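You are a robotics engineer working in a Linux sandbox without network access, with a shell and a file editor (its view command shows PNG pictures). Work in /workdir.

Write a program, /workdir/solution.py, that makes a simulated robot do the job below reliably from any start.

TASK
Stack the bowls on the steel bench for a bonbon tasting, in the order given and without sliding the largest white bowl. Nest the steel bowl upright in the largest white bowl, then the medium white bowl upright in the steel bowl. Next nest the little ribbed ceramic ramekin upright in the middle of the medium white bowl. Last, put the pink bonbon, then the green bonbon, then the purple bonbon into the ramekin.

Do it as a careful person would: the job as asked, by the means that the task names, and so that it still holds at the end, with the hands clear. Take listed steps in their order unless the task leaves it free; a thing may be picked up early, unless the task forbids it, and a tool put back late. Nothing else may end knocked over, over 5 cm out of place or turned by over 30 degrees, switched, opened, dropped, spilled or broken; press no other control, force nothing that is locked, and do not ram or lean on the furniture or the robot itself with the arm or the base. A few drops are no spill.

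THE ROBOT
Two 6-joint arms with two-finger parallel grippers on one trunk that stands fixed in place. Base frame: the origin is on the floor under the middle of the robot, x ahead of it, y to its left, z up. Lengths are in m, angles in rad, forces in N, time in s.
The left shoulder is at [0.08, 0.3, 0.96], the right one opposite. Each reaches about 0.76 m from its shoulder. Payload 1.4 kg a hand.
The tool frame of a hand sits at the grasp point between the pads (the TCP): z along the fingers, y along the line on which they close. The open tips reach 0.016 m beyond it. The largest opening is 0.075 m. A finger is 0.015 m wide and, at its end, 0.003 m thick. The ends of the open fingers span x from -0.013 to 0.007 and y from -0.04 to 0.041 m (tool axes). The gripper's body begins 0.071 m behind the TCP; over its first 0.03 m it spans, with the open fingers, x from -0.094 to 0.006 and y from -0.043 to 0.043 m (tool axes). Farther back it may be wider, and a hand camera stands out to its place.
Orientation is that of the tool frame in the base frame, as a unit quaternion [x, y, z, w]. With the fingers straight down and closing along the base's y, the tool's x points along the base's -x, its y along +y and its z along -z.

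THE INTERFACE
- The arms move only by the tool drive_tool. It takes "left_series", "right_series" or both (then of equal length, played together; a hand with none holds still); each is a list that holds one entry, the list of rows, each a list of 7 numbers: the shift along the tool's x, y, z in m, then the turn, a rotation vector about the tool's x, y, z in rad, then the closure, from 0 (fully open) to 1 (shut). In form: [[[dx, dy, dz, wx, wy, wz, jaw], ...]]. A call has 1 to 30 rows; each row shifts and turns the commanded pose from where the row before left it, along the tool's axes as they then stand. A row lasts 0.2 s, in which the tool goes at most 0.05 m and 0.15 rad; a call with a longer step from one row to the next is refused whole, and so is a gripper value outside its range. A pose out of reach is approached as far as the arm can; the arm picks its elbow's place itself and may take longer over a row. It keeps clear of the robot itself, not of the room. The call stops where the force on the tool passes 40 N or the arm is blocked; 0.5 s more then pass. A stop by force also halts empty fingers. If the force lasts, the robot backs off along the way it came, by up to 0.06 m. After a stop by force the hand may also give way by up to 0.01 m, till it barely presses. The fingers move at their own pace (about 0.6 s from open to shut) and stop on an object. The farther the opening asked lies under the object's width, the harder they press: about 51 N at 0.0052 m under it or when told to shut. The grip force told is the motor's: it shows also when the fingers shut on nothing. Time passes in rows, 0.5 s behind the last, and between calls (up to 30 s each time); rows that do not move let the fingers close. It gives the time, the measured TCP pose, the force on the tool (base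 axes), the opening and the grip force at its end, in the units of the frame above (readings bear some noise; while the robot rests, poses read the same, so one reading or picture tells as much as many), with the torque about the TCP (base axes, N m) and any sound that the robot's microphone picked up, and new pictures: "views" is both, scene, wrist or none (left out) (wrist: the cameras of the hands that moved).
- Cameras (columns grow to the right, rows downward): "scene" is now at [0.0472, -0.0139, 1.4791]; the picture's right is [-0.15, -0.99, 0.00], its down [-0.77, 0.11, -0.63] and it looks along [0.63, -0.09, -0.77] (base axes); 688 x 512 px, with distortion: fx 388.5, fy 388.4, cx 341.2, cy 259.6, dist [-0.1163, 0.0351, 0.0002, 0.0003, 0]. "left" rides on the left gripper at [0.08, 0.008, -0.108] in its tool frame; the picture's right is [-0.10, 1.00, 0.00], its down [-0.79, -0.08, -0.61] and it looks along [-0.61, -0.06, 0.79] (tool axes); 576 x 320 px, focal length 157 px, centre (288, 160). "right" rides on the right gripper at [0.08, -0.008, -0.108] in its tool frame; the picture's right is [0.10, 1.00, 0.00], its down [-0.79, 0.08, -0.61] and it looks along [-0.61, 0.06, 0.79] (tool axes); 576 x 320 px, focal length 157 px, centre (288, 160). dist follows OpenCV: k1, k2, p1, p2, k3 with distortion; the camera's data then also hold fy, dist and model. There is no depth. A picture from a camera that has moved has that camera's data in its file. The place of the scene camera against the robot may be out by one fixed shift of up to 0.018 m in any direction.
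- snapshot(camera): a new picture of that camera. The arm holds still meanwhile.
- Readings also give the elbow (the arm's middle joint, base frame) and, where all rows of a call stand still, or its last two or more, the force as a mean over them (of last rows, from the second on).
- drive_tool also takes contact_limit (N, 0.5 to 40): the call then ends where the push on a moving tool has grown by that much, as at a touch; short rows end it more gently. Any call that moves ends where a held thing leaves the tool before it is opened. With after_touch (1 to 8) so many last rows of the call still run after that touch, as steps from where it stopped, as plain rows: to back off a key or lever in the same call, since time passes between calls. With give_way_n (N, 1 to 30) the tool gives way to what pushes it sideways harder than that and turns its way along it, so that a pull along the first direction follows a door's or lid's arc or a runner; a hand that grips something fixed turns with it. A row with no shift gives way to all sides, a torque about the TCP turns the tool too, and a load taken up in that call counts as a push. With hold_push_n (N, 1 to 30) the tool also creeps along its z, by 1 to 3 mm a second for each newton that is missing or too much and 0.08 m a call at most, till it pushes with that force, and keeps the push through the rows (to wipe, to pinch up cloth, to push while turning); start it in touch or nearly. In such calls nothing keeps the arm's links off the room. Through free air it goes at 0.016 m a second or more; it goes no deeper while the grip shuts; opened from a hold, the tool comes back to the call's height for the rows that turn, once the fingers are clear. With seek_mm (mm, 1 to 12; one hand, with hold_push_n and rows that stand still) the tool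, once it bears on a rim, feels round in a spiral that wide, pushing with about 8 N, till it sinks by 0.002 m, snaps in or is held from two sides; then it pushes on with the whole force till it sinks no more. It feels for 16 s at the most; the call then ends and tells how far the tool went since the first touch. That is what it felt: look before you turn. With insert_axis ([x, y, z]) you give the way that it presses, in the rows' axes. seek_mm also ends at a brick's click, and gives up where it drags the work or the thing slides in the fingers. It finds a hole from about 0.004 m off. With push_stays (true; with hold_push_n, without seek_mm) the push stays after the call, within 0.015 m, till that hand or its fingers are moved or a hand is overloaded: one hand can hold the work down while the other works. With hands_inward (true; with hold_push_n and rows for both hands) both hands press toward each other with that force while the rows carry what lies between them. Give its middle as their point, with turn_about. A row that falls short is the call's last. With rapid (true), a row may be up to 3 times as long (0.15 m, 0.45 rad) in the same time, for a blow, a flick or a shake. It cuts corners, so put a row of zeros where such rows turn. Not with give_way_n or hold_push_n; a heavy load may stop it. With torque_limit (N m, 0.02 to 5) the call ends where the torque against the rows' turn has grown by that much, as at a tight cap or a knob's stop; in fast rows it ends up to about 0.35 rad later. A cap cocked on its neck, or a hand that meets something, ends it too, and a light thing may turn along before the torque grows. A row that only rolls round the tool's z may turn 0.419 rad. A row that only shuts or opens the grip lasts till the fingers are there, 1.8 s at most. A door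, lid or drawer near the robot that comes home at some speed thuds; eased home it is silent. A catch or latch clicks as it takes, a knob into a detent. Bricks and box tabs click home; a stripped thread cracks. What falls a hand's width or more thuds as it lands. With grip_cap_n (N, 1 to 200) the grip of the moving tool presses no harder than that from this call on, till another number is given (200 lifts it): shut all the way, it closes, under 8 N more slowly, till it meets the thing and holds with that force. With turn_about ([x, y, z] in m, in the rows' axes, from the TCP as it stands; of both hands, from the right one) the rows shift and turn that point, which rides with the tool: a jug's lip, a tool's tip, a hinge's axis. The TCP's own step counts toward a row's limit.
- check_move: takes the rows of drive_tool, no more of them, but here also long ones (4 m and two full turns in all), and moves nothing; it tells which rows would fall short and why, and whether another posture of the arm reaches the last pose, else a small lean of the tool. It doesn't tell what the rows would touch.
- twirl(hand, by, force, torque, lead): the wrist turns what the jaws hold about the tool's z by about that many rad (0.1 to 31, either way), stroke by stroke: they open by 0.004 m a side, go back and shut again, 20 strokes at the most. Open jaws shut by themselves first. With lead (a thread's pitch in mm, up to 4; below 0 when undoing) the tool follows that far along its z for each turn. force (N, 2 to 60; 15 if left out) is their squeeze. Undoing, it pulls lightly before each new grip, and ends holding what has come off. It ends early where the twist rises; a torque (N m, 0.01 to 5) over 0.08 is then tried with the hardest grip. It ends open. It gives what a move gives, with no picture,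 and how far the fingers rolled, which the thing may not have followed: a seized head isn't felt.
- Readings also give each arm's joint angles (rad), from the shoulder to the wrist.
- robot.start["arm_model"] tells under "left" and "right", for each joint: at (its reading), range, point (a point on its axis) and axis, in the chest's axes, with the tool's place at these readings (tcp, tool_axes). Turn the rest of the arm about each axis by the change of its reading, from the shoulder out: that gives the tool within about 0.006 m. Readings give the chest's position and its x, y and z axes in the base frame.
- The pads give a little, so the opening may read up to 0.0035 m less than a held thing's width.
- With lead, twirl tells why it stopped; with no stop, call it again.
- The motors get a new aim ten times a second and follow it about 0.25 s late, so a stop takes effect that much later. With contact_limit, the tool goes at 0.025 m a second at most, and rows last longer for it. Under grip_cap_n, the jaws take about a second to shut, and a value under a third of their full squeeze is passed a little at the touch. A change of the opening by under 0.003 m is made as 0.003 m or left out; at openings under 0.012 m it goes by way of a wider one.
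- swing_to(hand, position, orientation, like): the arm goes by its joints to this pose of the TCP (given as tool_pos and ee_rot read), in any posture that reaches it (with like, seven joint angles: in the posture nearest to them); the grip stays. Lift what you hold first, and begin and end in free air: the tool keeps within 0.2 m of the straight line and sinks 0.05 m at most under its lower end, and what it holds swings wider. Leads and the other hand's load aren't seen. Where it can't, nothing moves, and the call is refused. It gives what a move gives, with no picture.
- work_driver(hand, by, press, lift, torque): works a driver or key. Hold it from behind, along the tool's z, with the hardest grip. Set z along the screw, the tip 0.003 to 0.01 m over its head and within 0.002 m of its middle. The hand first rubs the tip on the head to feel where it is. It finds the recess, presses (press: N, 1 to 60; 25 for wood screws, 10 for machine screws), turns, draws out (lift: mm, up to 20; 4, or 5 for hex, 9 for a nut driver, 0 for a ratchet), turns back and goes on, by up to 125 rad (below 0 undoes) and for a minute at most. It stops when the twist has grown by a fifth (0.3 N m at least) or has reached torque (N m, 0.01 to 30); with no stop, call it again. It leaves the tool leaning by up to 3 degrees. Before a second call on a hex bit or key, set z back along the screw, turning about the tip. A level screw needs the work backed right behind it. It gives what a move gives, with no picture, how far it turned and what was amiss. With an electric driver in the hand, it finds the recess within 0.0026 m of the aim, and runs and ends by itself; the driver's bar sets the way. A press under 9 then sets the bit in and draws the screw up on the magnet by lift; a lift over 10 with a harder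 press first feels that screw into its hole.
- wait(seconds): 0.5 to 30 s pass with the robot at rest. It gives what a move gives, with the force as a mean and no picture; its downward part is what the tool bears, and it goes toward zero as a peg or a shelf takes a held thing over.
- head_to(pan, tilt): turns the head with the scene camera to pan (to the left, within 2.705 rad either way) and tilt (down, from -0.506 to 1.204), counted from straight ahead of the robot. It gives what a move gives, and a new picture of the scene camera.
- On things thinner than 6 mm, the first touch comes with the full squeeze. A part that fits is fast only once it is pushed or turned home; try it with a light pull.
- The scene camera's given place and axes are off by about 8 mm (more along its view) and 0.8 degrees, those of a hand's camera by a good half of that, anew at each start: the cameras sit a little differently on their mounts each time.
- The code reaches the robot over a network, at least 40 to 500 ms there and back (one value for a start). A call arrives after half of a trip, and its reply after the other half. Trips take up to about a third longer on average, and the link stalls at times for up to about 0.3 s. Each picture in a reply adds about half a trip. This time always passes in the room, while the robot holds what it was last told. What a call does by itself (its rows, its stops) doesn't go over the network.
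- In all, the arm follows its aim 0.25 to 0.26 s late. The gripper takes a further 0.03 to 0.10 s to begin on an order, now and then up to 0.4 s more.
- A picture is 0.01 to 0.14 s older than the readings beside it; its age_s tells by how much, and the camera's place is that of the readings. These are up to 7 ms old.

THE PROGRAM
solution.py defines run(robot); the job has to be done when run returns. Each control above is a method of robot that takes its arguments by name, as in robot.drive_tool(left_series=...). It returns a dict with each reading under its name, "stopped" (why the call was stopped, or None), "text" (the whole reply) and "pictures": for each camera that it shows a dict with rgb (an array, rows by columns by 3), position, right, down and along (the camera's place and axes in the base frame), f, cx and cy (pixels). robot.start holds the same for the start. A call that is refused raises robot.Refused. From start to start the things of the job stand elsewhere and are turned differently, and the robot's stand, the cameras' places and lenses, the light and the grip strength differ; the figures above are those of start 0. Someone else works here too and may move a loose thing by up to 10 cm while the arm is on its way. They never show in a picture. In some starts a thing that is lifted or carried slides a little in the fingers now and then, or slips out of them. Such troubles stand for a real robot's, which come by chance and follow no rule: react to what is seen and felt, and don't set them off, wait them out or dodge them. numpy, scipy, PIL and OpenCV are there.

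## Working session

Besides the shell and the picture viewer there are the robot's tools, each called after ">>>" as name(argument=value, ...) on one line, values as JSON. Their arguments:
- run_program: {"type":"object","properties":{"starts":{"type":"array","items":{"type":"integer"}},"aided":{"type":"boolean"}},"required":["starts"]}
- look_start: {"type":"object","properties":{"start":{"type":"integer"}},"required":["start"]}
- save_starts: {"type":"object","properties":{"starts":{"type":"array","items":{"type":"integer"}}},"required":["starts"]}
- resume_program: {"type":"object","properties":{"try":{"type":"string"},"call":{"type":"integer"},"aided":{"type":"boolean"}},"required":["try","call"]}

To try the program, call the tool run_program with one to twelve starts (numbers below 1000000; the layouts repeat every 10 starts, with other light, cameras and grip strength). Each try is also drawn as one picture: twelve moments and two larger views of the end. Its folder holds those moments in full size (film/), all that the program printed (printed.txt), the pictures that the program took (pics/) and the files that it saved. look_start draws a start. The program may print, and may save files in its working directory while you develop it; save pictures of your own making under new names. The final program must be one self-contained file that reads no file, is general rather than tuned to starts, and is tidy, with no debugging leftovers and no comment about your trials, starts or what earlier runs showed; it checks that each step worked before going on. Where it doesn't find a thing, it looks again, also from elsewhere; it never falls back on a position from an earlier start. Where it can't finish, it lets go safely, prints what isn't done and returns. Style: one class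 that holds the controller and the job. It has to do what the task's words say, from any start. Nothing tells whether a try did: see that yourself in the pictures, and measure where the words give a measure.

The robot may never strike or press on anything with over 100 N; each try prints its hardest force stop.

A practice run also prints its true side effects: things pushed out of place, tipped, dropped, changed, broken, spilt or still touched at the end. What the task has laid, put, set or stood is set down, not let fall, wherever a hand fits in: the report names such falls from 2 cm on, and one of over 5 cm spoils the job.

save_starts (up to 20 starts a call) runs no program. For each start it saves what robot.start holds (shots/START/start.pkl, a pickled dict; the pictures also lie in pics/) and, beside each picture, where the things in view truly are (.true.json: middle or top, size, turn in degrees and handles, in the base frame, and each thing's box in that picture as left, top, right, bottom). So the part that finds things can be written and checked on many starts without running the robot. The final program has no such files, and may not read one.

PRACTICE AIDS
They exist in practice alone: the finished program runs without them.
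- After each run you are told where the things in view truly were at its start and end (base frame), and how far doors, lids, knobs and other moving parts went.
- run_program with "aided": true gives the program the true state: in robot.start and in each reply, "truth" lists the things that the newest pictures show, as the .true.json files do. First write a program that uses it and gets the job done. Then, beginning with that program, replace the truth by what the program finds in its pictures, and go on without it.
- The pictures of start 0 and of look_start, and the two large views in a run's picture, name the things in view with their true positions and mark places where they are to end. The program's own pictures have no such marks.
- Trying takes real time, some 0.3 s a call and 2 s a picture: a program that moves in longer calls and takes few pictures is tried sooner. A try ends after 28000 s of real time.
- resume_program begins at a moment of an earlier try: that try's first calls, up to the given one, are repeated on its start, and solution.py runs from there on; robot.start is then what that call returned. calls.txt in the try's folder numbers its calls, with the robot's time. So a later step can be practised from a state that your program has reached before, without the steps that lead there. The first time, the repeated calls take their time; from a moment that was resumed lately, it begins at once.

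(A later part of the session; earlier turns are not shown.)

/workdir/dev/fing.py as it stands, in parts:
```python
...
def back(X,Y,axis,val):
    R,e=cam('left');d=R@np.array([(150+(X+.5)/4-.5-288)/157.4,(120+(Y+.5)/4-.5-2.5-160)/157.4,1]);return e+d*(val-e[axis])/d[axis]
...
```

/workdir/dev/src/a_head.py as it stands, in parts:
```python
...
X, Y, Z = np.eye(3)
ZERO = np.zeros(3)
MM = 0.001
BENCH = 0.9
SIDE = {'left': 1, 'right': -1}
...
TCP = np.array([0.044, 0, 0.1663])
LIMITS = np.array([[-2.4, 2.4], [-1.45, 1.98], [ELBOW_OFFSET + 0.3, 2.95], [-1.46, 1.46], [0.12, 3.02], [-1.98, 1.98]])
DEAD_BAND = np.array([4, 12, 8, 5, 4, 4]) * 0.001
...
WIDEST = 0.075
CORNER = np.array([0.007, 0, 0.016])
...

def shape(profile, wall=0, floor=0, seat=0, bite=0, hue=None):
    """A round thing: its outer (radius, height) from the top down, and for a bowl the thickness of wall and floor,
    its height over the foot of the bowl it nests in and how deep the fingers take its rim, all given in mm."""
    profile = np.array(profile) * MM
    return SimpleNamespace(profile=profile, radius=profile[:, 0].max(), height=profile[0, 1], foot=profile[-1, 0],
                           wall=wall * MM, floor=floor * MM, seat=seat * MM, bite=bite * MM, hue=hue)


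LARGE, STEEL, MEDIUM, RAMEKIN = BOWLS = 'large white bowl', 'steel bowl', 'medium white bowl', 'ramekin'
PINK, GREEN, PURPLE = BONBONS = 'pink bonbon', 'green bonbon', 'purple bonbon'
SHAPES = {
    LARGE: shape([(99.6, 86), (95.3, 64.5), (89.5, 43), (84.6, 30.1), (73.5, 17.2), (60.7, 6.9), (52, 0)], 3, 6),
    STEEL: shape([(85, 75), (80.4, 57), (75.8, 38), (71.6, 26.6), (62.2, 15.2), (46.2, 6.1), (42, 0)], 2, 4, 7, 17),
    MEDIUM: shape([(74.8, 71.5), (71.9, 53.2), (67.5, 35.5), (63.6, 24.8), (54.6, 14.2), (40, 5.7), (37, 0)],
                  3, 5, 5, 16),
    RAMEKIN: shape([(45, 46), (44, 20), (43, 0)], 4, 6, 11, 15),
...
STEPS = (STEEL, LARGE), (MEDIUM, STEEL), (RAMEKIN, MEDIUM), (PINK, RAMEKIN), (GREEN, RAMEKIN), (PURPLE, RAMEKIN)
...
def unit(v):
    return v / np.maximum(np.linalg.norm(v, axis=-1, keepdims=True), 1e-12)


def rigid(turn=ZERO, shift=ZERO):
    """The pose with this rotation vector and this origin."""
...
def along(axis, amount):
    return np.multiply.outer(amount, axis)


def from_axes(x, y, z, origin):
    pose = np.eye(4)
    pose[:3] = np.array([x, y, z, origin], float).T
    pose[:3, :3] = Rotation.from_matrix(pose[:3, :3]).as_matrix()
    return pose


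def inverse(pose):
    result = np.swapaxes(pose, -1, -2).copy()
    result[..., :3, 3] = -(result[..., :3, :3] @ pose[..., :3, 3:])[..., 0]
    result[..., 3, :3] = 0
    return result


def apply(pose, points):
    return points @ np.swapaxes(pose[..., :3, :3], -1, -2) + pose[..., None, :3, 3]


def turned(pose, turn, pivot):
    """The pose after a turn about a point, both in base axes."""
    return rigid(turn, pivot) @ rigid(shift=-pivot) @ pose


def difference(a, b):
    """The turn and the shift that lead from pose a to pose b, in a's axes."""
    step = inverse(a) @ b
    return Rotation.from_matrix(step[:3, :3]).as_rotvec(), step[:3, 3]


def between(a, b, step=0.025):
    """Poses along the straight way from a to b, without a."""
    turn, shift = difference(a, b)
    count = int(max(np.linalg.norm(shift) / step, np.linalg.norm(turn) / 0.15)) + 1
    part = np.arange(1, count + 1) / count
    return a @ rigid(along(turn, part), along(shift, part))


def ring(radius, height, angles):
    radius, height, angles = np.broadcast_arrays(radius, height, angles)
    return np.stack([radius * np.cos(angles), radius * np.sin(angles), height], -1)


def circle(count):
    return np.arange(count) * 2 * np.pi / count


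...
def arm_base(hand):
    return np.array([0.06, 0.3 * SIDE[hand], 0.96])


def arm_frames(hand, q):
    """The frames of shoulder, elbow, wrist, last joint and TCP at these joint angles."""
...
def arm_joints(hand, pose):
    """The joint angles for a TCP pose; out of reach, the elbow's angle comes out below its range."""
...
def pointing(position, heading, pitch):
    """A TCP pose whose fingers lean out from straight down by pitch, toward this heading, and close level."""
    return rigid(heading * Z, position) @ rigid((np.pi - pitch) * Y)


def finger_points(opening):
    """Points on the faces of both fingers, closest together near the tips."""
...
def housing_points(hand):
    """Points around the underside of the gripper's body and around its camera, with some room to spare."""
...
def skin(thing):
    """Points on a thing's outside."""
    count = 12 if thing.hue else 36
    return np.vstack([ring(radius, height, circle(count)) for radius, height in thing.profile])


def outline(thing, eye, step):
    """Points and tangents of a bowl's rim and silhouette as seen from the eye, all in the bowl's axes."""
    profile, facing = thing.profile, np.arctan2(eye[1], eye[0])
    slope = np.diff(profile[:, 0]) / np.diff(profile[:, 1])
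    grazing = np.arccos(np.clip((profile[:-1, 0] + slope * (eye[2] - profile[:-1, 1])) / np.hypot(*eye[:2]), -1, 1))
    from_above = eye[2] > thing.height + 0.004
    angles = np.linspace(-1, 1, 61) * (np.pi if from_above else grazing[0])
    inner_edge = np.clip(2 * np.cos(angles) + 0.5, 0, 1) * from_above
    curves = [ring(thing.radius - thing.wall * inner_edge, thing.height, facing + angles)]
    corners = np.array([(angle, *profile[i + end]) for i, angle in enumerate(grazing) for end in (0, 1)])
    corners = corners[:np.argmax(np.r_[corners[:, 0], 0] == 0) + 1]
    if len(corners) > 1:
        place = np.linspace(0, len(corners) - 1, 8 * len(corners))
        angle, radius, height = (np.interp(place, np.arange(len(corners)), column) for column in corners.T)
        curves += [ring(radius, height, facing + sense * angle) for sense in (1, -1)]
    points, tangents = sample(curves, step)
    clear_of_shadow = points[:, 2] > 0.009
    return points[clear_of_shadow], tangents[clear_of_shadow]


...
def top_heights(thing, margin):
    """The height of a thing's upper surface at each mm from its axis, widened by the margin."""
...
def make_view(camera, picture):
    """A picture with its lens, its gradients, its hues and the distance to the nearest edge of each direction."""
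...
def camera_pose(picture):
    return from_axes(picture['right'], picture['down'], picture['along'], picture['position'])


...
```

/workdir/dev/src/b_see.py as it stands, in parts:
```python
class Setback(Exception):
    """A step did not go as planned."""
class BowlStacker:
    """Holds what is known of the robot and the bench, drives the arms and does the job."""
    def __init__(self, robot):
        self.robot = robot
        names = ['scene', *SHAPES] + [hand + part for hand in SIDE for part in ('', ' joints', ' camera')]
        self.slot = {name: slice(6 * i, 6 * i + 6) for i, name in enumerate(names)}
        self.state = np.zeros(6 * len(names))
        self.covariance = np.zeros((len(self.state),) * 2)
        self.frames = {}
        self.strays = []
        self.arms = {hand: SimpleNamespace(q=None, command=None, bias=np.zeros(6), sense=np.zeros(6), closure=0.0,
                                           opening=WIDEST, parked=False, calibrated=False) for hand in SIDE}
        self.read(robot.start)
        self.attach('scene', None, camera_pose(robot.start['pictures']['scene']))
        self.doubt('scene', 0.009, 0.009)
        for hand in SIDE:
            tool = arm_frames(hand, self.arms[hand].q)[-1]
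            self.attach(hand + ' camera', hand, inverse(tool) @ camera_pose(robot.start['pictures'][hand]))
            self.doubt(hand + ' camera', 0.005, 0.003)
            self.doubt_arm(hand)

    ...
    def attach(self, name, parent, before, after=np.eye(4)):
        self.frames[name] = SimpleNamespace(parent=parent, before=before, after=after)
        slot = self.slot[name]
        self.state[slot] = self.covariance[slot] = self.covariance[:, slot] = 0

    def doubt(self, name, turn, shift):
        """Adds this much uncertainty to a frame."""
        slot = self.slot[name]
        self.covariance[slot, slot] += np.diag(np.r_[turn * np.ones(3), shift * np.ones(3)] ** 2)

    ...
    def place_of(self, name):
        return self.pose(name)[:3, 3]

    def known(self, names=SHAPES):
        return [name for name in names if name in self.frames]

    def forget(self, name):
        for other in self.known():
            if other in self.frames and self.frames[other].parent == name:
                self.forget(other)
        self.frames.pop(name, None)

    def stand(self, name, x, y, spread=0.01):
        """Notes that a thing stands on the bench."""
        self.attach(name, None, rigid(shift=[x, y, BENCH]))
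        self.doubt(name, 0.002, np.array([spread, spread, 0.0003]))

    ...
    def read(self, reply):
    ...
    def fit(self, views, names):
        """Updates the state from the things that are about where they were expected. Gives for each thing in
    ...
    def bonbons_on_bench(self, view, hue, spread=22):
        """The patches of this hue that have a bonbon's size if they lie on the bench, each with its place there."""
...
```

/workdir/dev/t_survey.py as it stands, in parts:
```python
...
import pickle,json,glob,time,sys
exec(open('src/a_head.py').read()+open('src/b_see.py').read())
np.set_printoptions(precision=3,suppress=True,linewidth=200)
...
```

```bash
cd /workdir/dev/src; cat > c_act.py <<'E'
    def scene_view(self):
        return make_view('scene', self.robot.snapshot(camera='scene')['pictures']['scene'])

    def turn_head(self, pan, tilt):
        """Turns the head and gives its view; most of the camera's error goes along with it."""
        reply = self.robot.head_to(pan=pan, tilt=tilt)
        self.read(reply)
        self.robot.wait(seconds=0.5)
        picture = self.robot.snapshot(camera='scene')['pictures']['scene']
        self.frames['scene'].before = camera_pose(picture)
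        self.doubt('scene', 0.002, 0.002)
        return make_view('scene', picture)

    def find_missing(self, view):
        for name in SHAPES:
            if name not in self.frames:
                (self.find_bowl if name in BOWLS else self.find_bonbon)(view, name)
        for name, seen in self.fit([view], self.known()).items():
            if not seen:
                self.forget(name)
        self.strays = [blob.place for blob in self.bonbons_on_bench(view, 38, 14) if blob.saturation > 0.28]

    def survey(self):
        """Looks over the bench for all that is not known, with the head turned other ways if need be."""
        for pan, tilt in (0, 0.75), (0.35, 0.85), (-0.35, 0.85), (0, 0.75):
            self.find_missing(self.turn_head(pan, tilt))
            if len(self.known()) == len(SHAPES) and pan == 0:
                return

    def look(self, hand, *needed):
        """Updates all from the scene camera and this hand's camera, and checks that nothing has left its place."""
        self.read(self.robot.wait(seconds=0.5))
        views = [self.scene_view(), make_view(hand + ' camera', self.robot.snapshot(camera=hand)['pictures'][hand])]
        fingers = [] if self.arms[hand].calibrated else [hand]
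        verdict = self.fit(views, self.known() + fingers)
        lost = [name for name in self.known() if verdict.get(name) is False]
        for name in lost:
            self.forget(name)
        if lost:
            raise Setback(f"not where expected: {', '.join(lost)}")
        return verdict

    # Moving.

    def joints_for(self, hand, poses):
        """The joint readings at which the hand truly has these poses."""
        error = self.state[self.slot[hand]]
        return arm_joints(hand, poses @ inverse(rigid(error[:3], error[3:]))) - self.state[self.slot[hand + ' joints']]

    def slack(self, hand, poses):
        """How far the joints stay from the ends of their ranges."""
        q = self.joints_for(hand, poses)
        return np.minimum(q - LIMITS[:, 0], LIMITS[:, 1] - q).min(-1)

    @staticmethod
    def lean_axis(hand, point):
        return unit(np.cross(point - arm_base(hand), Z))

    def leaned(self, hand, pose):
        """The pose, with the hand leaned out no more than it takes to reach it; what it holds keeps its place."""
        held = self.arms[hand].held
        pivot = ZERO if held not in self.frames else apply(inverse(self.pose(hand)) @ self.pose(held), Z[None] * SHAPES[held].height / 2)[0]
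        turns = along(self.lean_axis(hand, pose[:3, 3]), np.radians(np.arange(0, 45, 0.5)))
        options = turned(pose, turns, apply(pose, pivot[None])[0])
        return options[np.argmax(np.minimum(self.slack(hand, options), 0))]

    def swing(self, hand, q):
        """Sends the arm to these joint angles outright, after which its commanded pose is known again."""
        arm, pose = self.arms[hand], arm_frames(hand, q)[-1]
        self.read(self.robot.swing_to(hand=hand, position=pose[:3, 3].tolist(), like=np.insert(q, 2, 0).tolist(),
                                      orientation=Rotation.from_matrix(pose[:3, :3]).as_quat().tolist()))
        arm.command, arm.sense = pose, np.clip((q - arm.q - arm.bias) / DEAD_BAND, -1, 1)

    def send(self, hand, poses, **options):
        """Leads the commanded pose through these poses, one row each."""
        arm, rows = self.arms[hand], []
        for pose in poses:
            for part in between(arm.command, pose, 0.045):
                turn, shift = difference(arm.command, part)
                rows.append([*shift.tolist(), *turn.tolist(), arm.closure])
                arm.command = part
        for first in range(0, len(rows), 30):
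            reply = self.robot.drive_tool(views='none', **{hand + '_series': [rows[first:first + 30]]}, **options)
            self.read(reply)
            trouble = reply['stopped'] or next((key for key in reply if 'out of reach' in key), None)
            if trouble:
                self.swing(hand, np.clip(arm.q + arm.bias, *LIMITS.T))
                raise Setback(f'the {hand} arm stopped: {trouble}')

    def drive(self, hand, goals, pace, learn=True):
        """Moves through these joint readings. The command leads each joint by its dead band and by its bias, which
        is learnt anew from where the joint comes to rest."""
        arm = self.arms[hand]
        start, commands = arm.q, []
        for goal in goals:
            turn, shift = difference(arm_frames(hand, start)[-1], arm_frames(hand, goal)[-1])
            count = int(max(np.linalg.norm(shift), np.linalg.norm(turn) / 4, np.abs(goal - start).max() / 6) / pace) + 1
            arm.sense = np.where(np.abs(goal - start) > 0.0015, np.sign(goal - start), arm.sense)
            commands += list(np.linspace(start, goal, count + 1)[1:] + arm.bias + DEAD_BAND * arm.sense)
            start = goal
        arm.parked = False
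        self.send(hand, arm_frames(hand, np.array(commands + commands[-1:]))[-1])
        if learn:
            arm.bias = commands[-1] - arm.q - DEAD_BAND * arm.sense

    def follow(self, hand, poses, pace=0.02, corrections=0, learn=True):
        """Takes the hand through these true poses, then corrects what is left of the error."""
        goals = [np.clip(self.joints_for(hand, self.leaned(hand, pose)), *LIMITS.T) for pose in poses]
        self.drive(hand, goals, pace, learn)
        for _ in range(corrections):
            turn, shift = difference(*(arm_frames(hand, q)[-1] for q in (self.arms[hand].q, goals[-1])))
            if np.linalg.norm(shift) < 1.3 * MM and np.linalg.norm(turn) < 0.015:
                break
            self.drive(hand, goals[-1:], pace)

    def move(self, hand, pose, pace=0.01, corrections=3, learn=True):
        self.follow(hand, between(self.pose(hand), pose), pace, corrections, learn)

    def travel(self, hand, goal, come_down=True):
        """Goes up, across and down to the goal, just high enough to clear all that is on the bench."""
        start, relief, body = self.pose(hand), self.relief(0.012), self.body(hand, self.arms[hand].opening)
        held = self.arms[hand].held
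        if held in self.frames:
            body = np.vstack([body, apply(inverse(start) @ self.pose(held), skin(SHAPES[held]))])
        for height in np.arange(max(start[2, 3], goal[2, 3]), 1.3, 0.008):
            first, last = (raised(pose, height - pose[2, 3]) for pose in (start, goal))
            across = np.array([self.leaned(hand, pose) for pose in between(first, last)])
            if self.rise(across, body, relief).max() < -0.012:
                break
        self.follow(hand, [*between(start, first), *across, *(between(last, goal) if come_down else ())], 0.025, 1)

    def set_jaws(self, hand, opening, force=200):
        arm = self.arms[hand]
        arm.closure = float(np.clip(1 - opening / WIDEST, 0, 1))
        self.send(hand, [arm.command], grip_cap_n=force)

    @staticmethod
    def parking_pose(hand):
        return pointing([0.25, 0.55 * SIDE[hand], 1.1], SIDE[hand] * np.pi / 4, np.pi / 6)

    def park(self, hand):
        if not self.arms[hand].parked:
            self.travel(hand, self.parking_pose(hand))
            self.arms[hand].parked = True

    def clear_view(self):
        """Brings both hands from in front of the bench to the sides."""
        up = [[0, 0, -0.04, 0, 0, 0, 0]] * 2
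        self.read(self.robot.drive_tool(left_series=[up], right_series=[up], views='none'))
        for hand, arm in self.arms.items():
            self.swing(hand, arm_joints(hand, self.parking_pose(hand)))
            arm.parked = True

    def ready(self, hand):
        """Parks the other arm; at a hand's first use, finds where it truly is by looking at the bowls."""
        self.park('left' if hand == 'right' else 'right')
        arm = self.arms[hand]
        if not arm.calibrated:
            away = unit((self.place_of(LARGE) - arm_base(hand)) * [1, 1, 0])
            heading = np.arctan2(away[1], away[0])
            self.travel(hand, pointing(self.place_of(LARGE) - 0.2 * away + 0.18 * Z, heading, 0.6))
            self.look(hand)
            arm.calibrated = True

    # Planning.

    def relief(self, margin):
        """The heights on the bench in cells of a mm, with all things that are not in a hand widened by the margin."""
        heights = np.zeros((1200, 2200), np.float32)
        things = [(SHAPES[name], self.pose(name)) for name in self.known() if self.frames[name].parent not in SIDE]
        for thing, pose in things + [(SHAPES[PURPLE], rigid(shift=place - 0.005 * Z)) for place in self.strays]:
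            top = top_heights(thing, margin)
            dx, dy = np.mgrid[-len(top):len(top) + 1, -len(top):len(top) + 1]
            own = top[np.minimum(np.rint(np.hypot(dx, dy)).astype(int), len(top) - 1)]
            row, column = self.cell(apply(pose, Z[None] * thing.height)[0])
            cells = np.clip(row + dx, 0, 1199), np.clip(column + dy, 0, 2199)
            heights[cells] = np.maximum(heights[cells], own + pose[2, 3] - BENCH + (pose[2, 0] * dx + pose[2, 1] * dy) * MM)
        return heights + BENCH

    @staticmethod
    def cell(points):
        return (np.clip(np.rint(points[..., 0] / MM).astype(int), 0, 1199),
                np.clip(np.rint(points[..., 1] / MM).astype(int) + 1100, 0, 2199))

    @staticmethod
    def body(hand, opening):
        return np.vstack([finger_points(opening), housing_points(hand)])

    def rise(self, poses, points, relief):
        """How far each pose has to be raised for these points to clear the relief."""
        parts = (apply(part, points) for part in np.array_split(poses, len(poses) // 1000 + 1))
        return np.concatenate([(relief[self.cell(part)] - part[..., 2]).max(-1) for part in parts])

    def strain(self, hand, poses):
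        """A cost for poses near the arm's limits or with the wrist in the scene camera's way."""
        slack = self.slack(hand, poses)
        eye, tips, wrist = self.place_of('scene'), poses[..., :3, 3], apply(poses, -TCP[None])[..., 0, :]
        aside = np.linalg.norm(np.cross(wrist - eye, unit(tips - eye)), axis=-1)
        return np.where(slack > 0, 0.15 / (np.abs(slack) + 0.1), np.inf) + np.maximum(1 - aside / 0.12, 0)

    def rate_takes(self, hand, name, grips):
        """For each grip its best heading on the thing as it stands: the costs and the grips so turned."""
        options = rigid(along(Z, circle(72))) @ grips[:, None]
        poses = self.pose(name) @ options
        cost = self.strain(hand, poses)
        able, body = np.isfinite(cost), self.body(hand, SHAPES[name].gape)
        tight, loose = (np.maximum(self.rise(poses[able], body, self.relief(margin)), 0) for margin in (0.003, 0.009))
        cost[able] += np.where(tight > 0.004, np.inf, tight / MM) + np.minimum(loose / 0.01, 3)
        best = np.arange(len(grips)), cost.argmin(1)
        return cost[best], options[best]

    def seat(self, name, target):
        """Where a thing's foot comes to rest: the target is a bowl or a spot on the bench."""
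        return self.place_of(target) + SHAPES[name].seat * Z if isinstance(target, str) else target

    def slots(self, hand, name, target):
        """Offsets from the seat that a thing may be set down at, with their costs. The first two bonbons belong at
        the ramekin's far side, as the fingers get down least well behind its near wall."""
        grid = np.mgrid[-6:7, -6:7, :1].reshape(3, -1).T
        if name in BOWLS or not isinstance(target, str):
            offsets = grid[np.linalg.norm(grid, axis=1) < (1.5 if name != RAMEKIN else 0.5)] * 0.0025
            return offsets, np.linalg.norm(offsets, axis=1) / 0.004
        offsets = grid[np.linalg.norm(grid, axis=1) < 5.9] * 0.004
        away = unit((self.place_of(target) - arm_base(hand)) * [1, 1, 0])
        ahead, aside = {PINK: (0.018, 0.013), GREEN: (0.018, 0), PURPLE: (0, 0)}[name]
        cost = np.abs(offsets @ away - ahead) + np.abs(np.abs(offsets @ np.cross(Z, away)) - aside) * (name == PINK)
        return offsets, cost / 0.003 * (name != PURPLE)

    def rate_lays(self, hand, name, target, grips):
        """For each grip the best way to set the thing down: the costs and its poses at release, seen from the seat."""
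        thing, seat = SHAPES[name], self.seat(name, target)
        offsets, offset_cost = self.slots(hand, name, target)
        tilts = np.radians([0, 3, 6, 10] if name in BOWLS else [-14, -7, 0, 7, 14])
        drop = thing.foot * np.abs(np.sin(tilts))
        releases = rigid(along(self.lean_axis(hand, seat), tilts), offsets[:, None] + along(Z, drop))
        releases = releases[:, :, None] @ rigid(along(Z, circle(60)))
        base_cost = offset_cost[:, None, None] + np.abs(tilts[:, None]) * (12 if name in BOWLS else 4)
        base_cost, drop = (np.broadcast_to(part, releases.shape[:3]).ravel() for part in (base_cost, drop[:, None]))
        releases = releases.reshape(-1, 4, 4)
        tight, loose = self.relief(0.0015), self.relief(0.005)
        costs, best = np.full(len(grips), np.inf), np.zeros_like(grips)
        for i, held in enumerate(grips):
            body = self.body(hand, thing.pinch + RELEASE)
            if name in BONBONS:
                body = np.vstack([body, apply(inverse(held), skin(thing))])
            poses = rigid(shift=seat) @ releases @ held
            able = np.flatnonzero(self.slack(hand, poses) > 0)
            if len(able):
                rise = np.maximum(self.rise(poses[able], body, tight), 0)
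                poses = raised(poses[able], rise)
                cost = base_cost[able] + ((rise + drop[able]) / 0.007) ** 2 + self.strain(hand, poses)
                cost += np.clip(self.rise(poses, body, loose) / 0.006, 0, 3)
                cost[rise + drop[able] > 0.04] = np.inf
                choice = cost.argmin()
                costs[i], best[i] = cost[choice], raised(releases[able[choice]], rise[choice])
        return costs, best

    def free_spot(self, name):
        """A free place on the bench, among the places where things stood, that both arms reach best."""
        grid = np.mgrid[0.4:0.8:0.01, -0.3:0.3:0.01, BENCH:BENCH + MM].reshape(3, -1).T
        room = np.array([cv2.pointPolygonTest(self.known_bench, tuple(point[:2]), True) for point in grid])
        others = [np.linalg.norm(grid - self.place_of(other), axis=1) - SHAPES[other].radius
                  for other in self.known() if other != name]
        gap = np.min(others, axis=0) - SHAPES[name].radius
        span = np.max([np.linalg.norm(grid[:, :2] - arm_base(hand)[:2], axis=1) for hand in SIDE], axis=0)
        cost = np.maximum(span, 0.58) + 2 * np.maximum(0.045 - gap, 0)
        cost[(room < SHAPES[name].foot + 0.008) | (gap < 0.012)] = np.inf
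        return grid[cost.argmin()] if np.isfinite(cost.min()) else None

    def plan(self, name, target):
        """The hand, the grip and the goal for the next move of a thing. The goal is a spot on the bench where the
        thing is better passed on to the other hand."""
        grips = grips_on(SHAPES[name])
        takes = {hand: self.rate_takes(hand, name, grips) for hand in SIDE}
        lays = {hand: self.rate_lays(hand, name, target, grips)[0] for hand in SIDE}
        ways = [(takes[hand][0] + lays[hand], hand, target) for hand in SIDE]
        spot = None if name in self.passed else self.free_spot(name)
        if spot is not None:
            for hand, other in ('left', 'right'), ('right', 'left'):
                cost = takes[hand][0] + self.rate_lays(hand, name, spot, grips)[0] + lays[other].min() + 3
                ways.append((cost, hand, spot))
        cost, hand, goal = min(ways, key=lambda way: way[0].min())
        if not np.isfinite(cost.min()):
            raise Setback(f'no grip reaches the {name}')
        return hand, takes[hand][1][cost.argmin()], goal

    # The job.

    def take(self, hand, name, grip):
        """Picks a thing up, and checks that it has come along."""
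        arm, thing = self.arms[hand], SHAPES[name]
        self.set_jaws(hand, thing.gape)
        self.travel(hand, backed_off(self.pose(name) @ grip, 0.07))
        self.look(hand, name)
        self.move(hand, backed_off(self.pose(name) @ grip, 0.03), 0.015, 2)
        self.look(hand, name)
        for _ in range(3):
            self.move(hand, self.pose(name) @ grip)
            self.look(hand, name)
            miss = difference(self.pose(name) @ grip, self.pose(hand))[1]
            if np.linalg.norm(miss) < 0.0025:
                break
        self.set_jaws(hand, 0, 200 if name in BOWLS else 4)
        arm.held, arm.empty_bias = name, arm.bias
        self.attach(name, hand, np.eye(4), inverse(inverse(self.pose(name)) @ self.pose(hand) @ rigid(shift=-miss[1] * Y)))
        self.doubt(name, 0.05 if name in BOWLS else 0.002, 0.003)
        self.move(hand, raised(self.pose(hand), 0.035), corrections=2)
        self.look(hand, name)

    def lay(self, hand, name, target):
        """Sets the thing in the hand down in a bowl or on the bench, and draws the hand back."""
        arm, thing = self.arms[hand], SHAPES[name]

        def held():
            return inverse(self.pose(name)) @ self.pose(hand)

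        def choose():
            cost, release = self.rate_lays(hand, name, target, held()[None])
            if not np.isfinite(cost[0]):
                raise Setback(f'the {name} cannot be set down as it is held')
            return release[0]

        def goal(height):
            return raised(rigid(shift=self.seat(name, target)) @ release @ held(), height)

        release = choose()
        self.travel(hand, goal(0), come_down=False)
        self.look(hand, name)
        release = choose()
        self.move(hand, goal(self.pose(hand)[2, 3] - goal(0)[2, 3]))
        for height in 0.04, 0.012:
            self.move(hand, goal(height))
            self.look(hand, name)
        self.move(hand, goal(0.004), 0.005)
        self.move(hand, goal(-0.001), 0.004, 0, False)
        arm.bias = arm.empty_bias
        if release[2, 3] < 0.003:
            self.move(hand, goal(-0.001), 0.004, 0, False)
        self.set_jaws(hand, arm.opening + RELEASE + 0.002)
        arm.held = None
        if isinstance(target, str):
            offset = (self.place_of(name) - self.place_of(target)) * [1, 1, 0]
            self.attach(name, target, rigid(shift=offset + thing.seat * Z))
            self.doubt(name, 0.03 if name in BOWLS else 0.002, np.array([0.004, 0.004, 0.003]))
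        else:
            self.stand(name, *self.place_of(name)[:2], 0.005)
            self.passed.add(name)
        self.move(hand, backed_off(self.pose(hand), 0.06), corrections=0)
        self.look(hand, name)

    def work(self):
        self.clear_view()
        self.survey()
        feet = [self.place_of(name) + ring(SHAPES[name].foot, 0, circle(12)) for name in self.known()]
        self.known_bench = cv2.convexHull(np.vstack(feet)[:, :2].astype(np.float32))
        for name, target in STEPS:
            while self.frames[name].parent != target:
                hand, grip, goal = self.plan(name, target)
                self.ready(hand)
                self.take(hand, name, grip)
                self.lay(hand, name, goal)
        for hand in SIDE:
            self.park(hand)


def run(robot):
    BowlStacker(robot).work()
E
python - <<'E'
import re
a=open('a_head.py').read()
a=a.replace('''def shape(profile, wall=0, floor=0, seat=0, bite=0, hue=None):''','''RELEASE = 0.005


def shape(profile, wall=0, floor=0, seat=0, bite=0, hue=None):''').replace("* MM,\n)\n\n\nRELEASE","* MM,\n)\nRELEASE")
a=a.replace("bite=bite * MM, hue=hue)","bite=bite * MM, hue=hue,\n                           gape=0.055 if hue else 0.032, pinch=0.03 if hue else (wall + 1) * MM)")
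a=a.replace('''def difference(a, b):''','''def raised(pose, height):
    return rigid(shift=along(Z, height)) @ pose


def backed_off(pose, distance):
    """A hand's pose after drawing up and back within the plane between its fingers."""
    return pose @ rigid(shift=distance * unit(unit(pose[2, :3] * [1, 0, 1]) - 0.4 * Z))


def difference(a, b):''')
a=a.replace("np.linalg.norm(turn) / 0.15)) + 1","np.linalg.norm(turn) / 0.14)) + 1")
a=a.replace('''def outline(thing''','''def grips_on(thing):
    """The hand's poses, in the thing's axes, for taking a bowl by the side of its rim or a bonbon by its flanks."""
    if thing.hue:
        down, corner, bite, senses = -Z, 0.002 * Z, 0.008, (1,)
    else:
        (radius, height), (lower_radius, lower_height) = thing.profile[:2]
        down, bite, senses = unit(np.array([lower_radius - radius, 0, lower_height - height])), thing.bite, (1, -1)
        corner = np.array([radius - thing.wall / 2, 0, height]) + bite * down
    poses = []
    for pitch in np.radians(np.arange(28, 65, 4)):
        cos, sin = np.cos(pitch), np.sin(pitch)
        overhang = bite * sin / cos - min(bite * cos / sin, 0.015 * cos)
        for sense in senses:
            x, z = sin * down - cos * sense * Y, cos * down + sin * sense * Y
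            poses.append(from_axes(x, np.cross(z, x), z, corner + 0.4 * overhang * sense * Y) @ rigid(shift=-CORNER))
    return np.array(poses)


def outline(thing''')
open('a_head.py','w').write(a)
b=open('b_see.py').read()
b=b.replace("self.strays = []\n","self.strays = []\n        self.passed = set()\n").replace("opening=WIDEST, parked=False","opening=WIDEST, held=None, parked=False")
open('b_see.py','w').write(b)
E
cd ..; cat > t_plan.py <<'E'
import os;os.environ['OMP_NUM_THREADS']='1';os.environ['OPENBLAS_NUM_THREADS']='1'
import pickle,json,glob,time,sys
exec(open('src/a_head.py').read()+open('src/b_see.py').read()+open('src/c_act.py').read())
np.set_printoptions(precision=3,suppress=True,linewidth=200)
def tname(o):
    n=o['name']
    if n=='mixing bowl': return LARGE if o['size'][0]>.19 else STEEL
    if o['centre'][0]>.77 and 'bonbon' in n: return None
    return {'weighing bowl':MEDIUM,'ramekin':RAMEKIN,'heart bonbon':PINK,'pointed bonbon':GREEN,'domed bonbon':PURPLE}.get(n)
def layout(i):
    T={}
    for j in range(i%10,40,10):
        for f in glob.glob(f'../shots/{j}/pics/*.true.json'):
            for o in json.load(open(f))['things']:
                if tname(o): T.setdefault(tname(o),o['centre'])
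    return T
if __name__=='__main__':
  for i in map(int,sys.argv[1:]):
    s=pickle.load(open(f'../shots/{i}/start.pkl','rb'));T=layout(i)
    b=BowlStacker(SimpleNamespace(start=s));print('LAYOUT',i,{k[:3]:tuple(v[:2]) for k,v in T.items()})
    for n in T: b.stand(n,*T[n][:2])
    feet = [b.place_of(name) + ring(SHAPES[name].foot, 0, circle(12)) for name in b.known()]
    b.known_bench = cv2.convexHull(np.vstack(feet)[:, :2].astype(np.float32))
    for n,tg in STEPS:
        if n not in T: b.attach(n,tg,rigid(shift=SHAPES[n].seat*Z));continue
        while b.frames[n].parent!=tg:
            t=time.time()
            try: h,g,goal=b.plan(n,tg)
            except Setback as e: print(e);b.attach(n,tg,rigid(shift=SHAPES[n].seat*Z));break
            P=b.pose(n)@g;ct=b.rate_takes(h,n,g[None])[0][0];b.attach(n,h,np.eye(4));c,r=b.rate_lays(h,n,goal,g[None]);r=r[0];Q=rigid(shift=b.seat(n,goal))@r@g
            pit=lambda P:np.degrees(np.arccos(-P[2,2]))
            print(f' {n[:6]:6} {h:5} {goal if not isinstance(goal,str) else ""} take c{ct:.1f} pitch {pit(P):.0f} q{b.joints_for(h,P)[[2,4,5]].round(2)} | lay c{c[0]:.1f} pitch {pit(Q):.0f} tilt {np.degrees(np.arccos(min(r[2,2],1))):.0f} off {(r[:3,3]*1e3).round(0)} q{b.joints_for(h,Q)[[2,4,5]].round(2)} {time.time()-t:.1f}s')
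            if isinstance(goal,str): b.attach(n,tg,rigid(shift=r[:3,3]*[1,1,0]+SHAPES[n].seat*Z))
            else: b.stand(n,*goal[:2]);b.passed.add(n)
E
python t_plan.py 0 1 2 3 4 5 6 7 8 9
```

```text
LAYOUT 0 {'ste': (0.594, -0.348), 'lar': (0.581, -0.038), 'med': (0.64, 0.16), 'ram': (0.61, 0.351), 'pin': (0.544, -0.197), 'gre': (0.531, 0.236), 'pur': (0.517, 0.135)}
 steel  right  take c0.2 pitch 38 q[ 1.43  1.   -1.36] | lay c1.2 pitch 38 tilt 0 off [0. 0. 4.] q[ 1.1   1.02 -1.31] 0.4s
 medium left   take c0.2 pitch 64 q[ 1.67  0.96 -0.52] | lay c1.9 pitch 64 tilt 0 off [2. 0. 4.] q[ 1.44  0.87 -0.59] 0.6s
 rameki left   take c0.2 pitch 52 q[ 1.55  1.   -0.57] | lay c0.4 pitch 52 tilt 0 off [0. 0. 1.] q[ 0.99  1.04 -0.52] 0.2s
 pink b right  take c0.2 pitch 48 q[ 1.61  0.94 -0.71] | lay c2.6 pitch 48 tilt 0 off [ 8. 16.  3.] q[ 0.89  1.08 -0.5 ] 2.9s
 green  left   take c0.2 pitch 44 q[ 1.65  1.   -0.72] | lay c3.7 pitch 51 tilt 7 off [ 12. -16.   6.] q[ 0.83  1.34 -0.24] 2.7s
 purple left   take c0.2 pitch 48 q[ 1.69  0.97 -0.66] | lay c4.2 pitch 54 tilt 7 off [  8. -16.  11.] q[ 0.81  1.09 -0.47] 2.7s
LAYOUT 1 {'ste': (0.711, -0.399), 'lar': (0.69, -0.06), 'med': (0.746, 0.182), 'ram': (0.657, 0.369), 'pin': (0.59, -0.182), 'gre': (0.566, 0.141), 'pur': (0.627, 0.132)}
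 steel  right  take c0.2 pitch 57 q[ 1.15  0.91 -0.83] | lay c1.7 pitch 57 tilt 0 off [0. 0. 6.] q[ 0.82  0.81 -0.97] 0.4s
 medium left   take c0.3 pitch 64 q[ 0.93  0.89 -0.57] | lay c4.3 pitch 67 tilt 3 off [2. 2. 8.] q[ 0.75  1.28 -0.32] 0.4s
 rameki left  [0.64 0.24 0.9 ] take c0.2 pitch 60 q[ 1.42  0.9  -0.52] | lay c0.2 pitch 60 tilt 0 off [0. 0. 0.] q[ 1.53  0.9  -0.52] 0.1s
 rameki left   take c0.2 pitch 60 q[ 1.11  0.88 -0.46] | lay c8.0 pitch 70 tilt 10 off [ 0.  0. 15.] q[0.62 1.5  0.02] 0.1s
 pink b right  take c0.2 pitch 44 q[ 1.23  1.01 -0.7 ] | lay c10.6 pitch 58 tilt 14 off [16.  4. 13.] q[ 0.56  1.51 -0.06] 0.9s
 green  left  [0.58 0.07 0.9 ] take c0.2 pitch 48 q[ 1.48  1.01 -0.59] | lay c0.2 pitch 48 tilt 0 off [0. 0. 0.] q[ 1.22  1.03 -0.58] 0.9s
 green  right  take c0.7 pitch 48 q[ 0.8   1.27 -0.28] | lay c8.8 pitch 62 tilt 14 off [16.  8. 18.] q[ 0.74  1.42 -0.13] 0.7s
 purple left  [0.58 0.08 0.9 ] take c0.3 pitch 48 q[ 1.01  1.01 -0.6 ] | lay c0.2 pitch 48 tilt 0 off [0. 0. 0.] q[ 1.24  1.01 -0.6 ] 0.9s
 purple right  take c0.8 pitch 48 q[ 0.79  1.36 -0.19] | lay c7.5 pitch 62 tilt 14 off [12.  4. 16.] q[0.86 1.59 0.01] 0.7s
LAYOUT 2 {'ste': (0.687, -0.357), 'lar': (0.64, -0.06), 'med': (0.685, 0.137), 'ram': (0.565, 0.283), 'pin': (0.515, -0.287), 'gre': (0.516, 0.179), 'pur': (0.527, 0.072)}
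 steel  right  take c0.2 pitch 50 q[ 1.14  0.94 -1.  ] | lay c1.4 pitch 50 tilt 0 off [2. 0. 2.] q[ 1.06  0.91 -1.06] 0.5s
 medium left   take c0.3 pitch 64 q[ 1.41  1.19 -0.37] | lay c2.0 pitch 64 tilt 0 off [2. 2. 4.] q[ 0.99  0.93 -0.54] 0.5s
 rameki left   take c0.2 pitch 60 q[ 1.99  1.03 -0.39] | lay c1.7 pitch 60 tilt 0 off [0. 0. 7.] q[ 0.7   1.15 -0.3 ] 0.2s
 pink b right  take c0.2 pitch 44 q[ 1.74  0.99 -0.75] | lay c5.6 pitch 51 tilt 7 off [16. 12.  7.] q[ 0.68  1.34 -0.23] 1.6s
 green  right  take c1.6 pitch 48 q[ 0.58  1.52 -0.05] | lay c6.7 pitch 55 tilt 7 off [16.  8. 16.] q[ 0.88  1.33 -0.21] 1.6s
 purple right  take c0.5 pitch 48 q[ 1.19  1.24 -0.31] | lay c5.7 pitch 55 tilt 7 off [12.  8. 14.] q[ 0.98  1.46 -0.1 ] 1.7s
LAYOUT 3 {'ste': (0.675, -0.392), 'lar': (0.584, -0.062), 'med': (0.64, 0.16), 'ram': (0.587, 0.397), 'pin': (0.601, -0.262), 'gre': (0.599, 0.286), 'pur': (0.518, 0.139)}
 steel  right  take c0.2 pitch 50 q[ 1.15  0.9  -1.08] | lay c1.3 pitch 50 tilt 0 off [2. 0. 2.] q[ 1.36  0.85 -1.17] 0.4s
 medium left   take c0.2 pitch 53 q[ 1.37  0.94 -0.79] | lay c1.8 pitch 53 tilt 0 off [2. 0. 1.] q[ 0.92  0.9  -0.85] 0.6s
 rameki left   take c0.2 pitch 52 q[ 1.59  0.93 -0.67] | lay c0.6 pitch 52 tilt 0 off [0. 0. 1.] q[ 0.81  1.07 -0.49] 0.2s
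 pink b right  take c0.2 pitch 44 q[ 1.25  1.03 -0.68] | lay c2.7 pitch 44 tilt 0 off [ 8. 16.  0.] q[ 0.68  1.07 -0.6 ] 2.8s
 green  left   take c0.2 pitch 48 q[ 1.34  0.95 -0.71] | lay c4.2 pitch 55 tilt 7 off [ 12. -16.   9.] q[ 0.8   1.32 -0.22] 2.6s
 purple left   take c0.2 pitch 48 q[ 1.62  0.91 -0.77] | lay c4.4 pitch 55 tilt 7 off [ 12. -16.  10.] q[ 0.78  1.29 -0.25] 2.7s
LAYOUT 4 {'ste': (0.625, -0.5), 'lar': (0.64, -0.16), 'med': (0.668, 0.123), 'ram': (0.7, 0.347), 'pin': (0.521, -0.322), 'gre': (0.526, 0.072), 'pur': (0.616, -0.02)}
 steel  right  take c0.2 pitch 46 q[ 1.24  0.96 -1.11] | lay c1.3 pitch 46 tilt 0 off [0. 0. 3.] q[ 1.17  0.92 -1.18] 0.3s
 medium left  [0.66 0.11 0.9 ] take c0.2 pitch 60 q[ 1.32  0.87 -0.68] | lay c0.2 pitch 60 tilt 0 off [0. 0. 0.] q[ 1.36  0.9  -0.65] 0.5s
 medium right  take c1.1 pitch 64 q[ 0.62  1.18 -0.38] | lay c1.9 pitch 64 tilt 0 off [ 2. -2.  4.] q[ 1.53  0.76 -0.7 ] 0.3s
 rameki left  [0.63 0.09 0.9 ] take c0.2 pitch 60 q[ 1.15  0.94 -0.48] | lay c0.2 pitch 60 tilt 0 off [0. 0. 0.] q[ 1.4   0.95 -0.47] 0.2s
 rameki right  take c0.7 pitch 60 q[ 0.74  1.1  -0.34] | lay c1.0 pitch 60 tilt 0 off [0. 0. 4.] q[ 1.3   0.83 -0.6 ] 0.1s
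 pink b right  take c0.2 pitch 40 q[ 1.59  1.01 -0.85] | lay c3.1 pitch 46 tilt 7 off [12. 16.  4.] q[ 0.67  1.12 -0.59] 1.8s
 green  right  take c0.4 pitch 48 q[ 1.    1.04 -0.56] | lay c5.4 pitch 48 tilt 0 off [16.  8. 15.] q[ 0.93  1.37 -0.19] 2.0s
 purple right  take c1.2 pitch 48 q[0.8  2.04 0.47] | lay c5.2 pitch 48 tilt 0 off [16.  8. 15.] q[ 0.89  1.31 -0.25] 2.1s
LAYOUT 5 {'ste': (0.582, -0.401), 'lar': (0.64, -0.11), 'med': (0.67, 0.11), 'ram': (0.678, 0.277), 'pin': (0.531, -0.272), 'gre': (0.545, 0.321), 'pur': (0.533, 0.119)}
 steel  right  take c0.2 pitch 38 q[ 1.5   1.03 -1.26] | lay c1.2 pitch 38 tilt 0 off [0. 0. 4.] q[ 0.87  1.03 -1.27] 0.3s
 medium left   take c0.2 pitch 64 q[ 1.41  0.94 -0.53] | lay c2.3 pitch 64 tilt 0 off [2. 2. 4.] q[ 0.77  1.05 -0.45] 0.5s
 rameki left  [0.57 0.04 0.9 ] take c0.2 pitch 60 q[ 1.2   0.8  -0.64] | lay c0.2 pitch 60 tilt 0 off [0. 0. 0.] q[ 1.59  0.9  -0.52] 0.2s
 rameki right  take c0.3 pitch 52 q[ 1.13  1.   -0.58] | lay c0.3 pitch 52 tilt 0 off [0. 0. 1.] q[ 0.98  0.95 -0.64] 0.1s
 pink b right  take c0.2 pitch 48 q[ 1.75  0.95 -0.69] | lay c3.8 pitch 48 tilt 0 off [12. 12.  3.] q[ 0.66  1.18 -0.38] 1.7s
 green  left  [0.54 0.02 0.9 ] take c0.2 pitch 48 q[ 1.72  1.01 -0.61] | lay c0.2 pitch 48 tilt 0 off [0. 0. 0.] q[ 1.26  0.98 -0.65] 1.6s
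 green  right  take c0.5 pitch 48 q[ 1.38  1.32 -0.23] | lay c5.5 pitch 48 tilt 0 off [16.  8. 15.] q[ 0.79  1.46 -0.1 ] 1.4s
 purple right  take c0.7 pitch 48 q[ 0.83  1.22 -0.34] | lay c5.4 pitch 48 tilt 0 off [16.  8. 15.] q[ 0.77  1.41 -0.15] 1.7s
LAYOUT 6 {'ste': (0.677, -0.273), 'lar': (0.64, -0.01), 'med': (0.67, 0.207), 'ram': (0.61, 0.399), 'pin': (0.633, -0.135), 'gre': (0.513, 0.17), 'pur': (0.525, 0.124)}
 steel  right  take c0.2 pitch 50 q[ 1.2   0.91 -1.06] | lay c1.5 pitch 50 tilt 0 off [2. 0. 2.] q[ 0.86  0.91 -1.05] 0.3s
 medium left   take c0.2 pitch 56 q[ 1.31  0.89 -0.76] | lay c1.9 pitch 56 tilt 0 off [2. 0. 3.] q[ 0.9   0.91 -0.73] 0.5s
 rameki left   take c0.2 pitch 56 q[ 1.54  0.88 -0.64] | lay c0.9 pitch 56 tilt 0 off [0. 0. 4.] q[ 0.8   1.12 -0.38] 0.2s
 pink b right  take c3.2 pitch 52 q[ 0.61  0.79 -0.89] | lay c6.3 pitch 58 tilt 7 off [12. 16. 12.] q[ 0.72  1.17 -0.33] 1.5s
 green  left   take c0.2 pitch 44 q[ 1.59  0.94 -0.86] | lay c7.1 pitch 57 tilt 14 off [ 12. -16.  15.] q[ 0.67  1.31 -0.27] 1.5s
 purple right  take c0.6 pitch 48 q[ 0.87  1.23 -0.33] | lay c6.0 pitch 55 tilt 7 off [ 8. 12. 15.] q[ 0.72  1.36 -0.19] 1.6s
LAYOUT 7 {'ste': (0.707, -0.208), 'lar': (0.69, -0.01), 'med': (0.722, 0.205), 'ram': (0.74, 0.437), 'pin': (0.575, -0.195), 'pur': (0.565, 0.123), 'gre': (0.588, 0.367)}
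 steel  right  take c0.2 pitch 57 q[ 1.21  0.94 -0.79] | lay c1.8 pitch 57 tilt 0 off [0. 0. 6.] q[ 0.74  0.92 -0.82] 0.2s
 medium left   take c0.2 pitch 64 q[ 1.16  0.86 -0.6 ] | lay c2.2 pitch 64 tilt 0 off [2. 2. 4.] q[ 0.83  0.97 -0.51] 0.4s
 rameki left   take c0.8 pitch 60 q[ 0.74  1.17 -0.29] | lay c3.7 pitch 63 tilt 3 off [0. 0. 9.] q[ 0.61  1.53 -0.07] 0.1s
 pink b right  take c0.2 pitch 48 q[ 1.49  1.   -0.61] | lay c14.7 pitch 62 tilt 14 off [12.  0. 18.] q[ 0.56  1.54 -0.02] 0.9s
 green  left  [0.58 0.07 0.9 ] take c0.2 pitch 48 q[ 1.4   0.96 -0.68] | lay c0.2 pitch 48 tilt 0 off [0. 0. 0.] q[ 1.04  0.91 -0.77] 0.9s
 green  right  take c3.6 pitch 52 q[0.82 2.06 0.43] | lay c9.4 pitch 66 tilt 14 off [16.  8. 18.] q[0.7  1.6  0.02] 0.7s
 purple right  take c1.3 pitch 48 q[ 0.62  1.49 -0.07] | lay c9.6 pitch 62 tilt 14 off [ 8.  8. 18.] q[0.56 1.64 0.05] 1.0s
LAYOUT 8 {'ste': (0.722, -0.327), 'lar': (0.647, -0.088), 'med': (0.713, 0.152), 'ram': (0.682, 0.343), 'pin': (0.562, -0.251), 'gre': (0.568, 0.348), 'pur': (0.598, 0.166)}
 steel  right  take c0.4 pitch 50 q[ 0.87  0.98 -0.94] | lay c1.4 pitch 50 tilt 0 off [2. 0. 2.] q[ 1.13  0.95 -0.98] 0.6s
 medium left   take c0.2 pitch 64 q[ 1.15  0.85 -0.61] | lay c2.5 pitch 64 tilt 0 off [2. 2. 4.] q[ 0.81  1.02 -0.48] 0.5s
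 rameki left  [0.61 0.08 0.9 ] take c0.2 pitch 60 q[ 1.29  0.95 -0.47] | lay c0.2 pitch 60 tilt 0 off [0. 0. 0.] q[ 1.45  0.87 -0.55] 0.2s
 rameki right  take c0.5 pitch 56 q[ 0.85  1.13 -0.37] | lay c0.6 pitch 56 tilt 0 off [0. 0. 4.] q[ 1.04  0.99 -0.51] 0.1s
 pink b right  take c0.2 pitch 44 q[ 1.46  0.99 -0.75] | lay c5.1 pitch 50 tilt 7 off [16. 12.  6.] q[ 0.63  1.24 -0.35] 1.6s
 green  left  [0.58 0.06 0.9 ] take c0.2 pitch 48 q[ 1.49  0.92 -0.76] | lay c0.3 pitch 48 tilt 0 off [0. 0. 0.] q[ 1.05  0.93 -0.73] 1.5s
 green  right  take c0.8 pitch 48 q[ 0.98  1.57 -0.  ] | lay c6.7 pitch 48 tilt 0 off [16.  4. 15.] q[ 0.56  1.52 -0.04] 1.3s
 purple left  [0.58 0.06 0.9 ] take c0.2 pitch 48 q[ 1.18  0.92 -0.75] | lay c0.3 pitch 48 tilt 0 off [0. 0. 0.] q[ 1.12  0.98 -0.65] 1.6s
 purple right  take c0.8 pitch 48 q[ 0.98  1.57 -0.  ] | lay c5.9 pitch 55 tilt 7 off [12.  8. 14.] q[ 0.98  1.34 -0.2 ] 1.4s
LAYOUT 9 {'ste': (0.648, -0.429), 'lar': (0.64, -0.11), 'med': (0.64, 0.11), 'ram': (0.567, 0.324), 'pin': (0.524, -0.238), 'gre': (0.634, 0.218), 'pur': (0.517, 0.081)}
 steel  right  take c0.3 pitch 38 q[ 1.07  1.07 -1.16] | lay c1.4 pitch 38 tilt 0 off [0. 0. 4.] q[ 1.02  1.29 -0.78] 0.3s
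 medium right  take c0.5 pitch 64 q[ 0.83  1.   -0.49] | lay c1.9 pitch 64 tilt 0 off [ 2. -2.  4.] q[ 1.52  0.89 -0.58] 0.6s
 rameki left  [0.62 0.08 0.9 ] take c0.2 pitch 60 q[ 1.95  0.95 -0.47] | lay c0.2 pitch 60 tilt 0 off [0. 0. 0.] q[ 1.45  0.97 -0.45] 0.2s
 rameki right  take c0.7 pitch 56 q[ 0.74  1.13 -0.37] | lay c0.5 pitch 56 tilt 0 off [0. 0. 4.] q[ 1.16  0.95 -0.55] 0.1s
 pink b right  take c0.2 pitch 44 q[ 1.68  1.   -0.73] | lay c3.3 pitch 50 tilt 7 off [12. 16.  7.] q[ 0.64  1.07 -0.58] 1.8s
 green  left  [0.53 0.01 0.9 ] take c0.2 pitch 48 q[ 1.14  1.03 -0.57] | lay c0.2 pitch 48 tilt 0 off [0. 0. 0.] q[ 1.25  0.95 -0.7 ] 1.7s
 green  right  take c0.4 pitch 48 q[ 1.43  1.24 -0.32] | lay c5.4 pitch 48 tilt 0 off [16.  8. 15.] q[ 0.77  1.37 -0.18] 1.5s
 purple right  take c0.4 pitch 48 q[ 0.94  0.99 -0.63] | lay c5.3 pitch 48 tilt 0 off [16.  8. 15.] q[ 0.81  1.45 -0.11] 1.9s
```

```bash
cd /workdir; ls runs/004_start3 runs/004_start3/pics | head -24; head -12 runs/004_start3/calls.txt | cut -c1-200; cat runs/004_start3/pics/*left.json | head -c 600; df -h /workdir | tail -1; du -sh runs
```

```text
runs/004_start3:
calls.txt
film
film.png
log.pkl
pics
printed.txt
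solution.py

runs/004_start3/pics:
000_left.json
000_left.png
000_right.json
000_right.png
000_scene.json
000_scene.png
004_scene.json
004_scene.png
007_left.json
007_left.png
011_left.json
011_left.png
014_left.json
014_left.png
1 1.0 s drive_tool
2 2.4 s swing_to
3 3.6 s swing_to
4 4.8 s head_to
5 8.3 s drive_tool
6 9.4 s wait
7 9.5 s snapshot
8 10.6 s drive_tool
9 11.7 s wait
10 11.8 s snapshot
11 12.8 s drive_tool
12 13.9 s wait
{"position": [0.3157, 0.3081, 0.9965], "right": [0.1065, 0.9944, 0.0045], "down": [0.7925, -0.0876, 0.6034], "along": [0.6005, -0.0607, -0.7973], "f": 157.4, "cx": 288.0, "cy": 160.0, "age_s": 0.025}{"position": [0.3748, 0.253, 1.1242], "right": [0.2472, 0.9674, 0.0539], "down": [0.2717, -0.1226, 0.9546], "along": [0.9302, -0.2213, -0.2931], "f": 157.4, "cx": 288.0, "cy": 160.0, "age_s": 0.028}{"position": [0.3733, 0.2307, 1.1242], "right": [0.0504, 0.9948, -0.0885], "down": [0.2991, 0.0696, 0.9516], "along": [0.9529, -0.0745, -0.294], "f": 157.4, "cx": 288.0, "cy": 160.0, "age_s": 0.04}{"posi/dev/vda        252G  1.7G   80G   3% /
105M	runs
```

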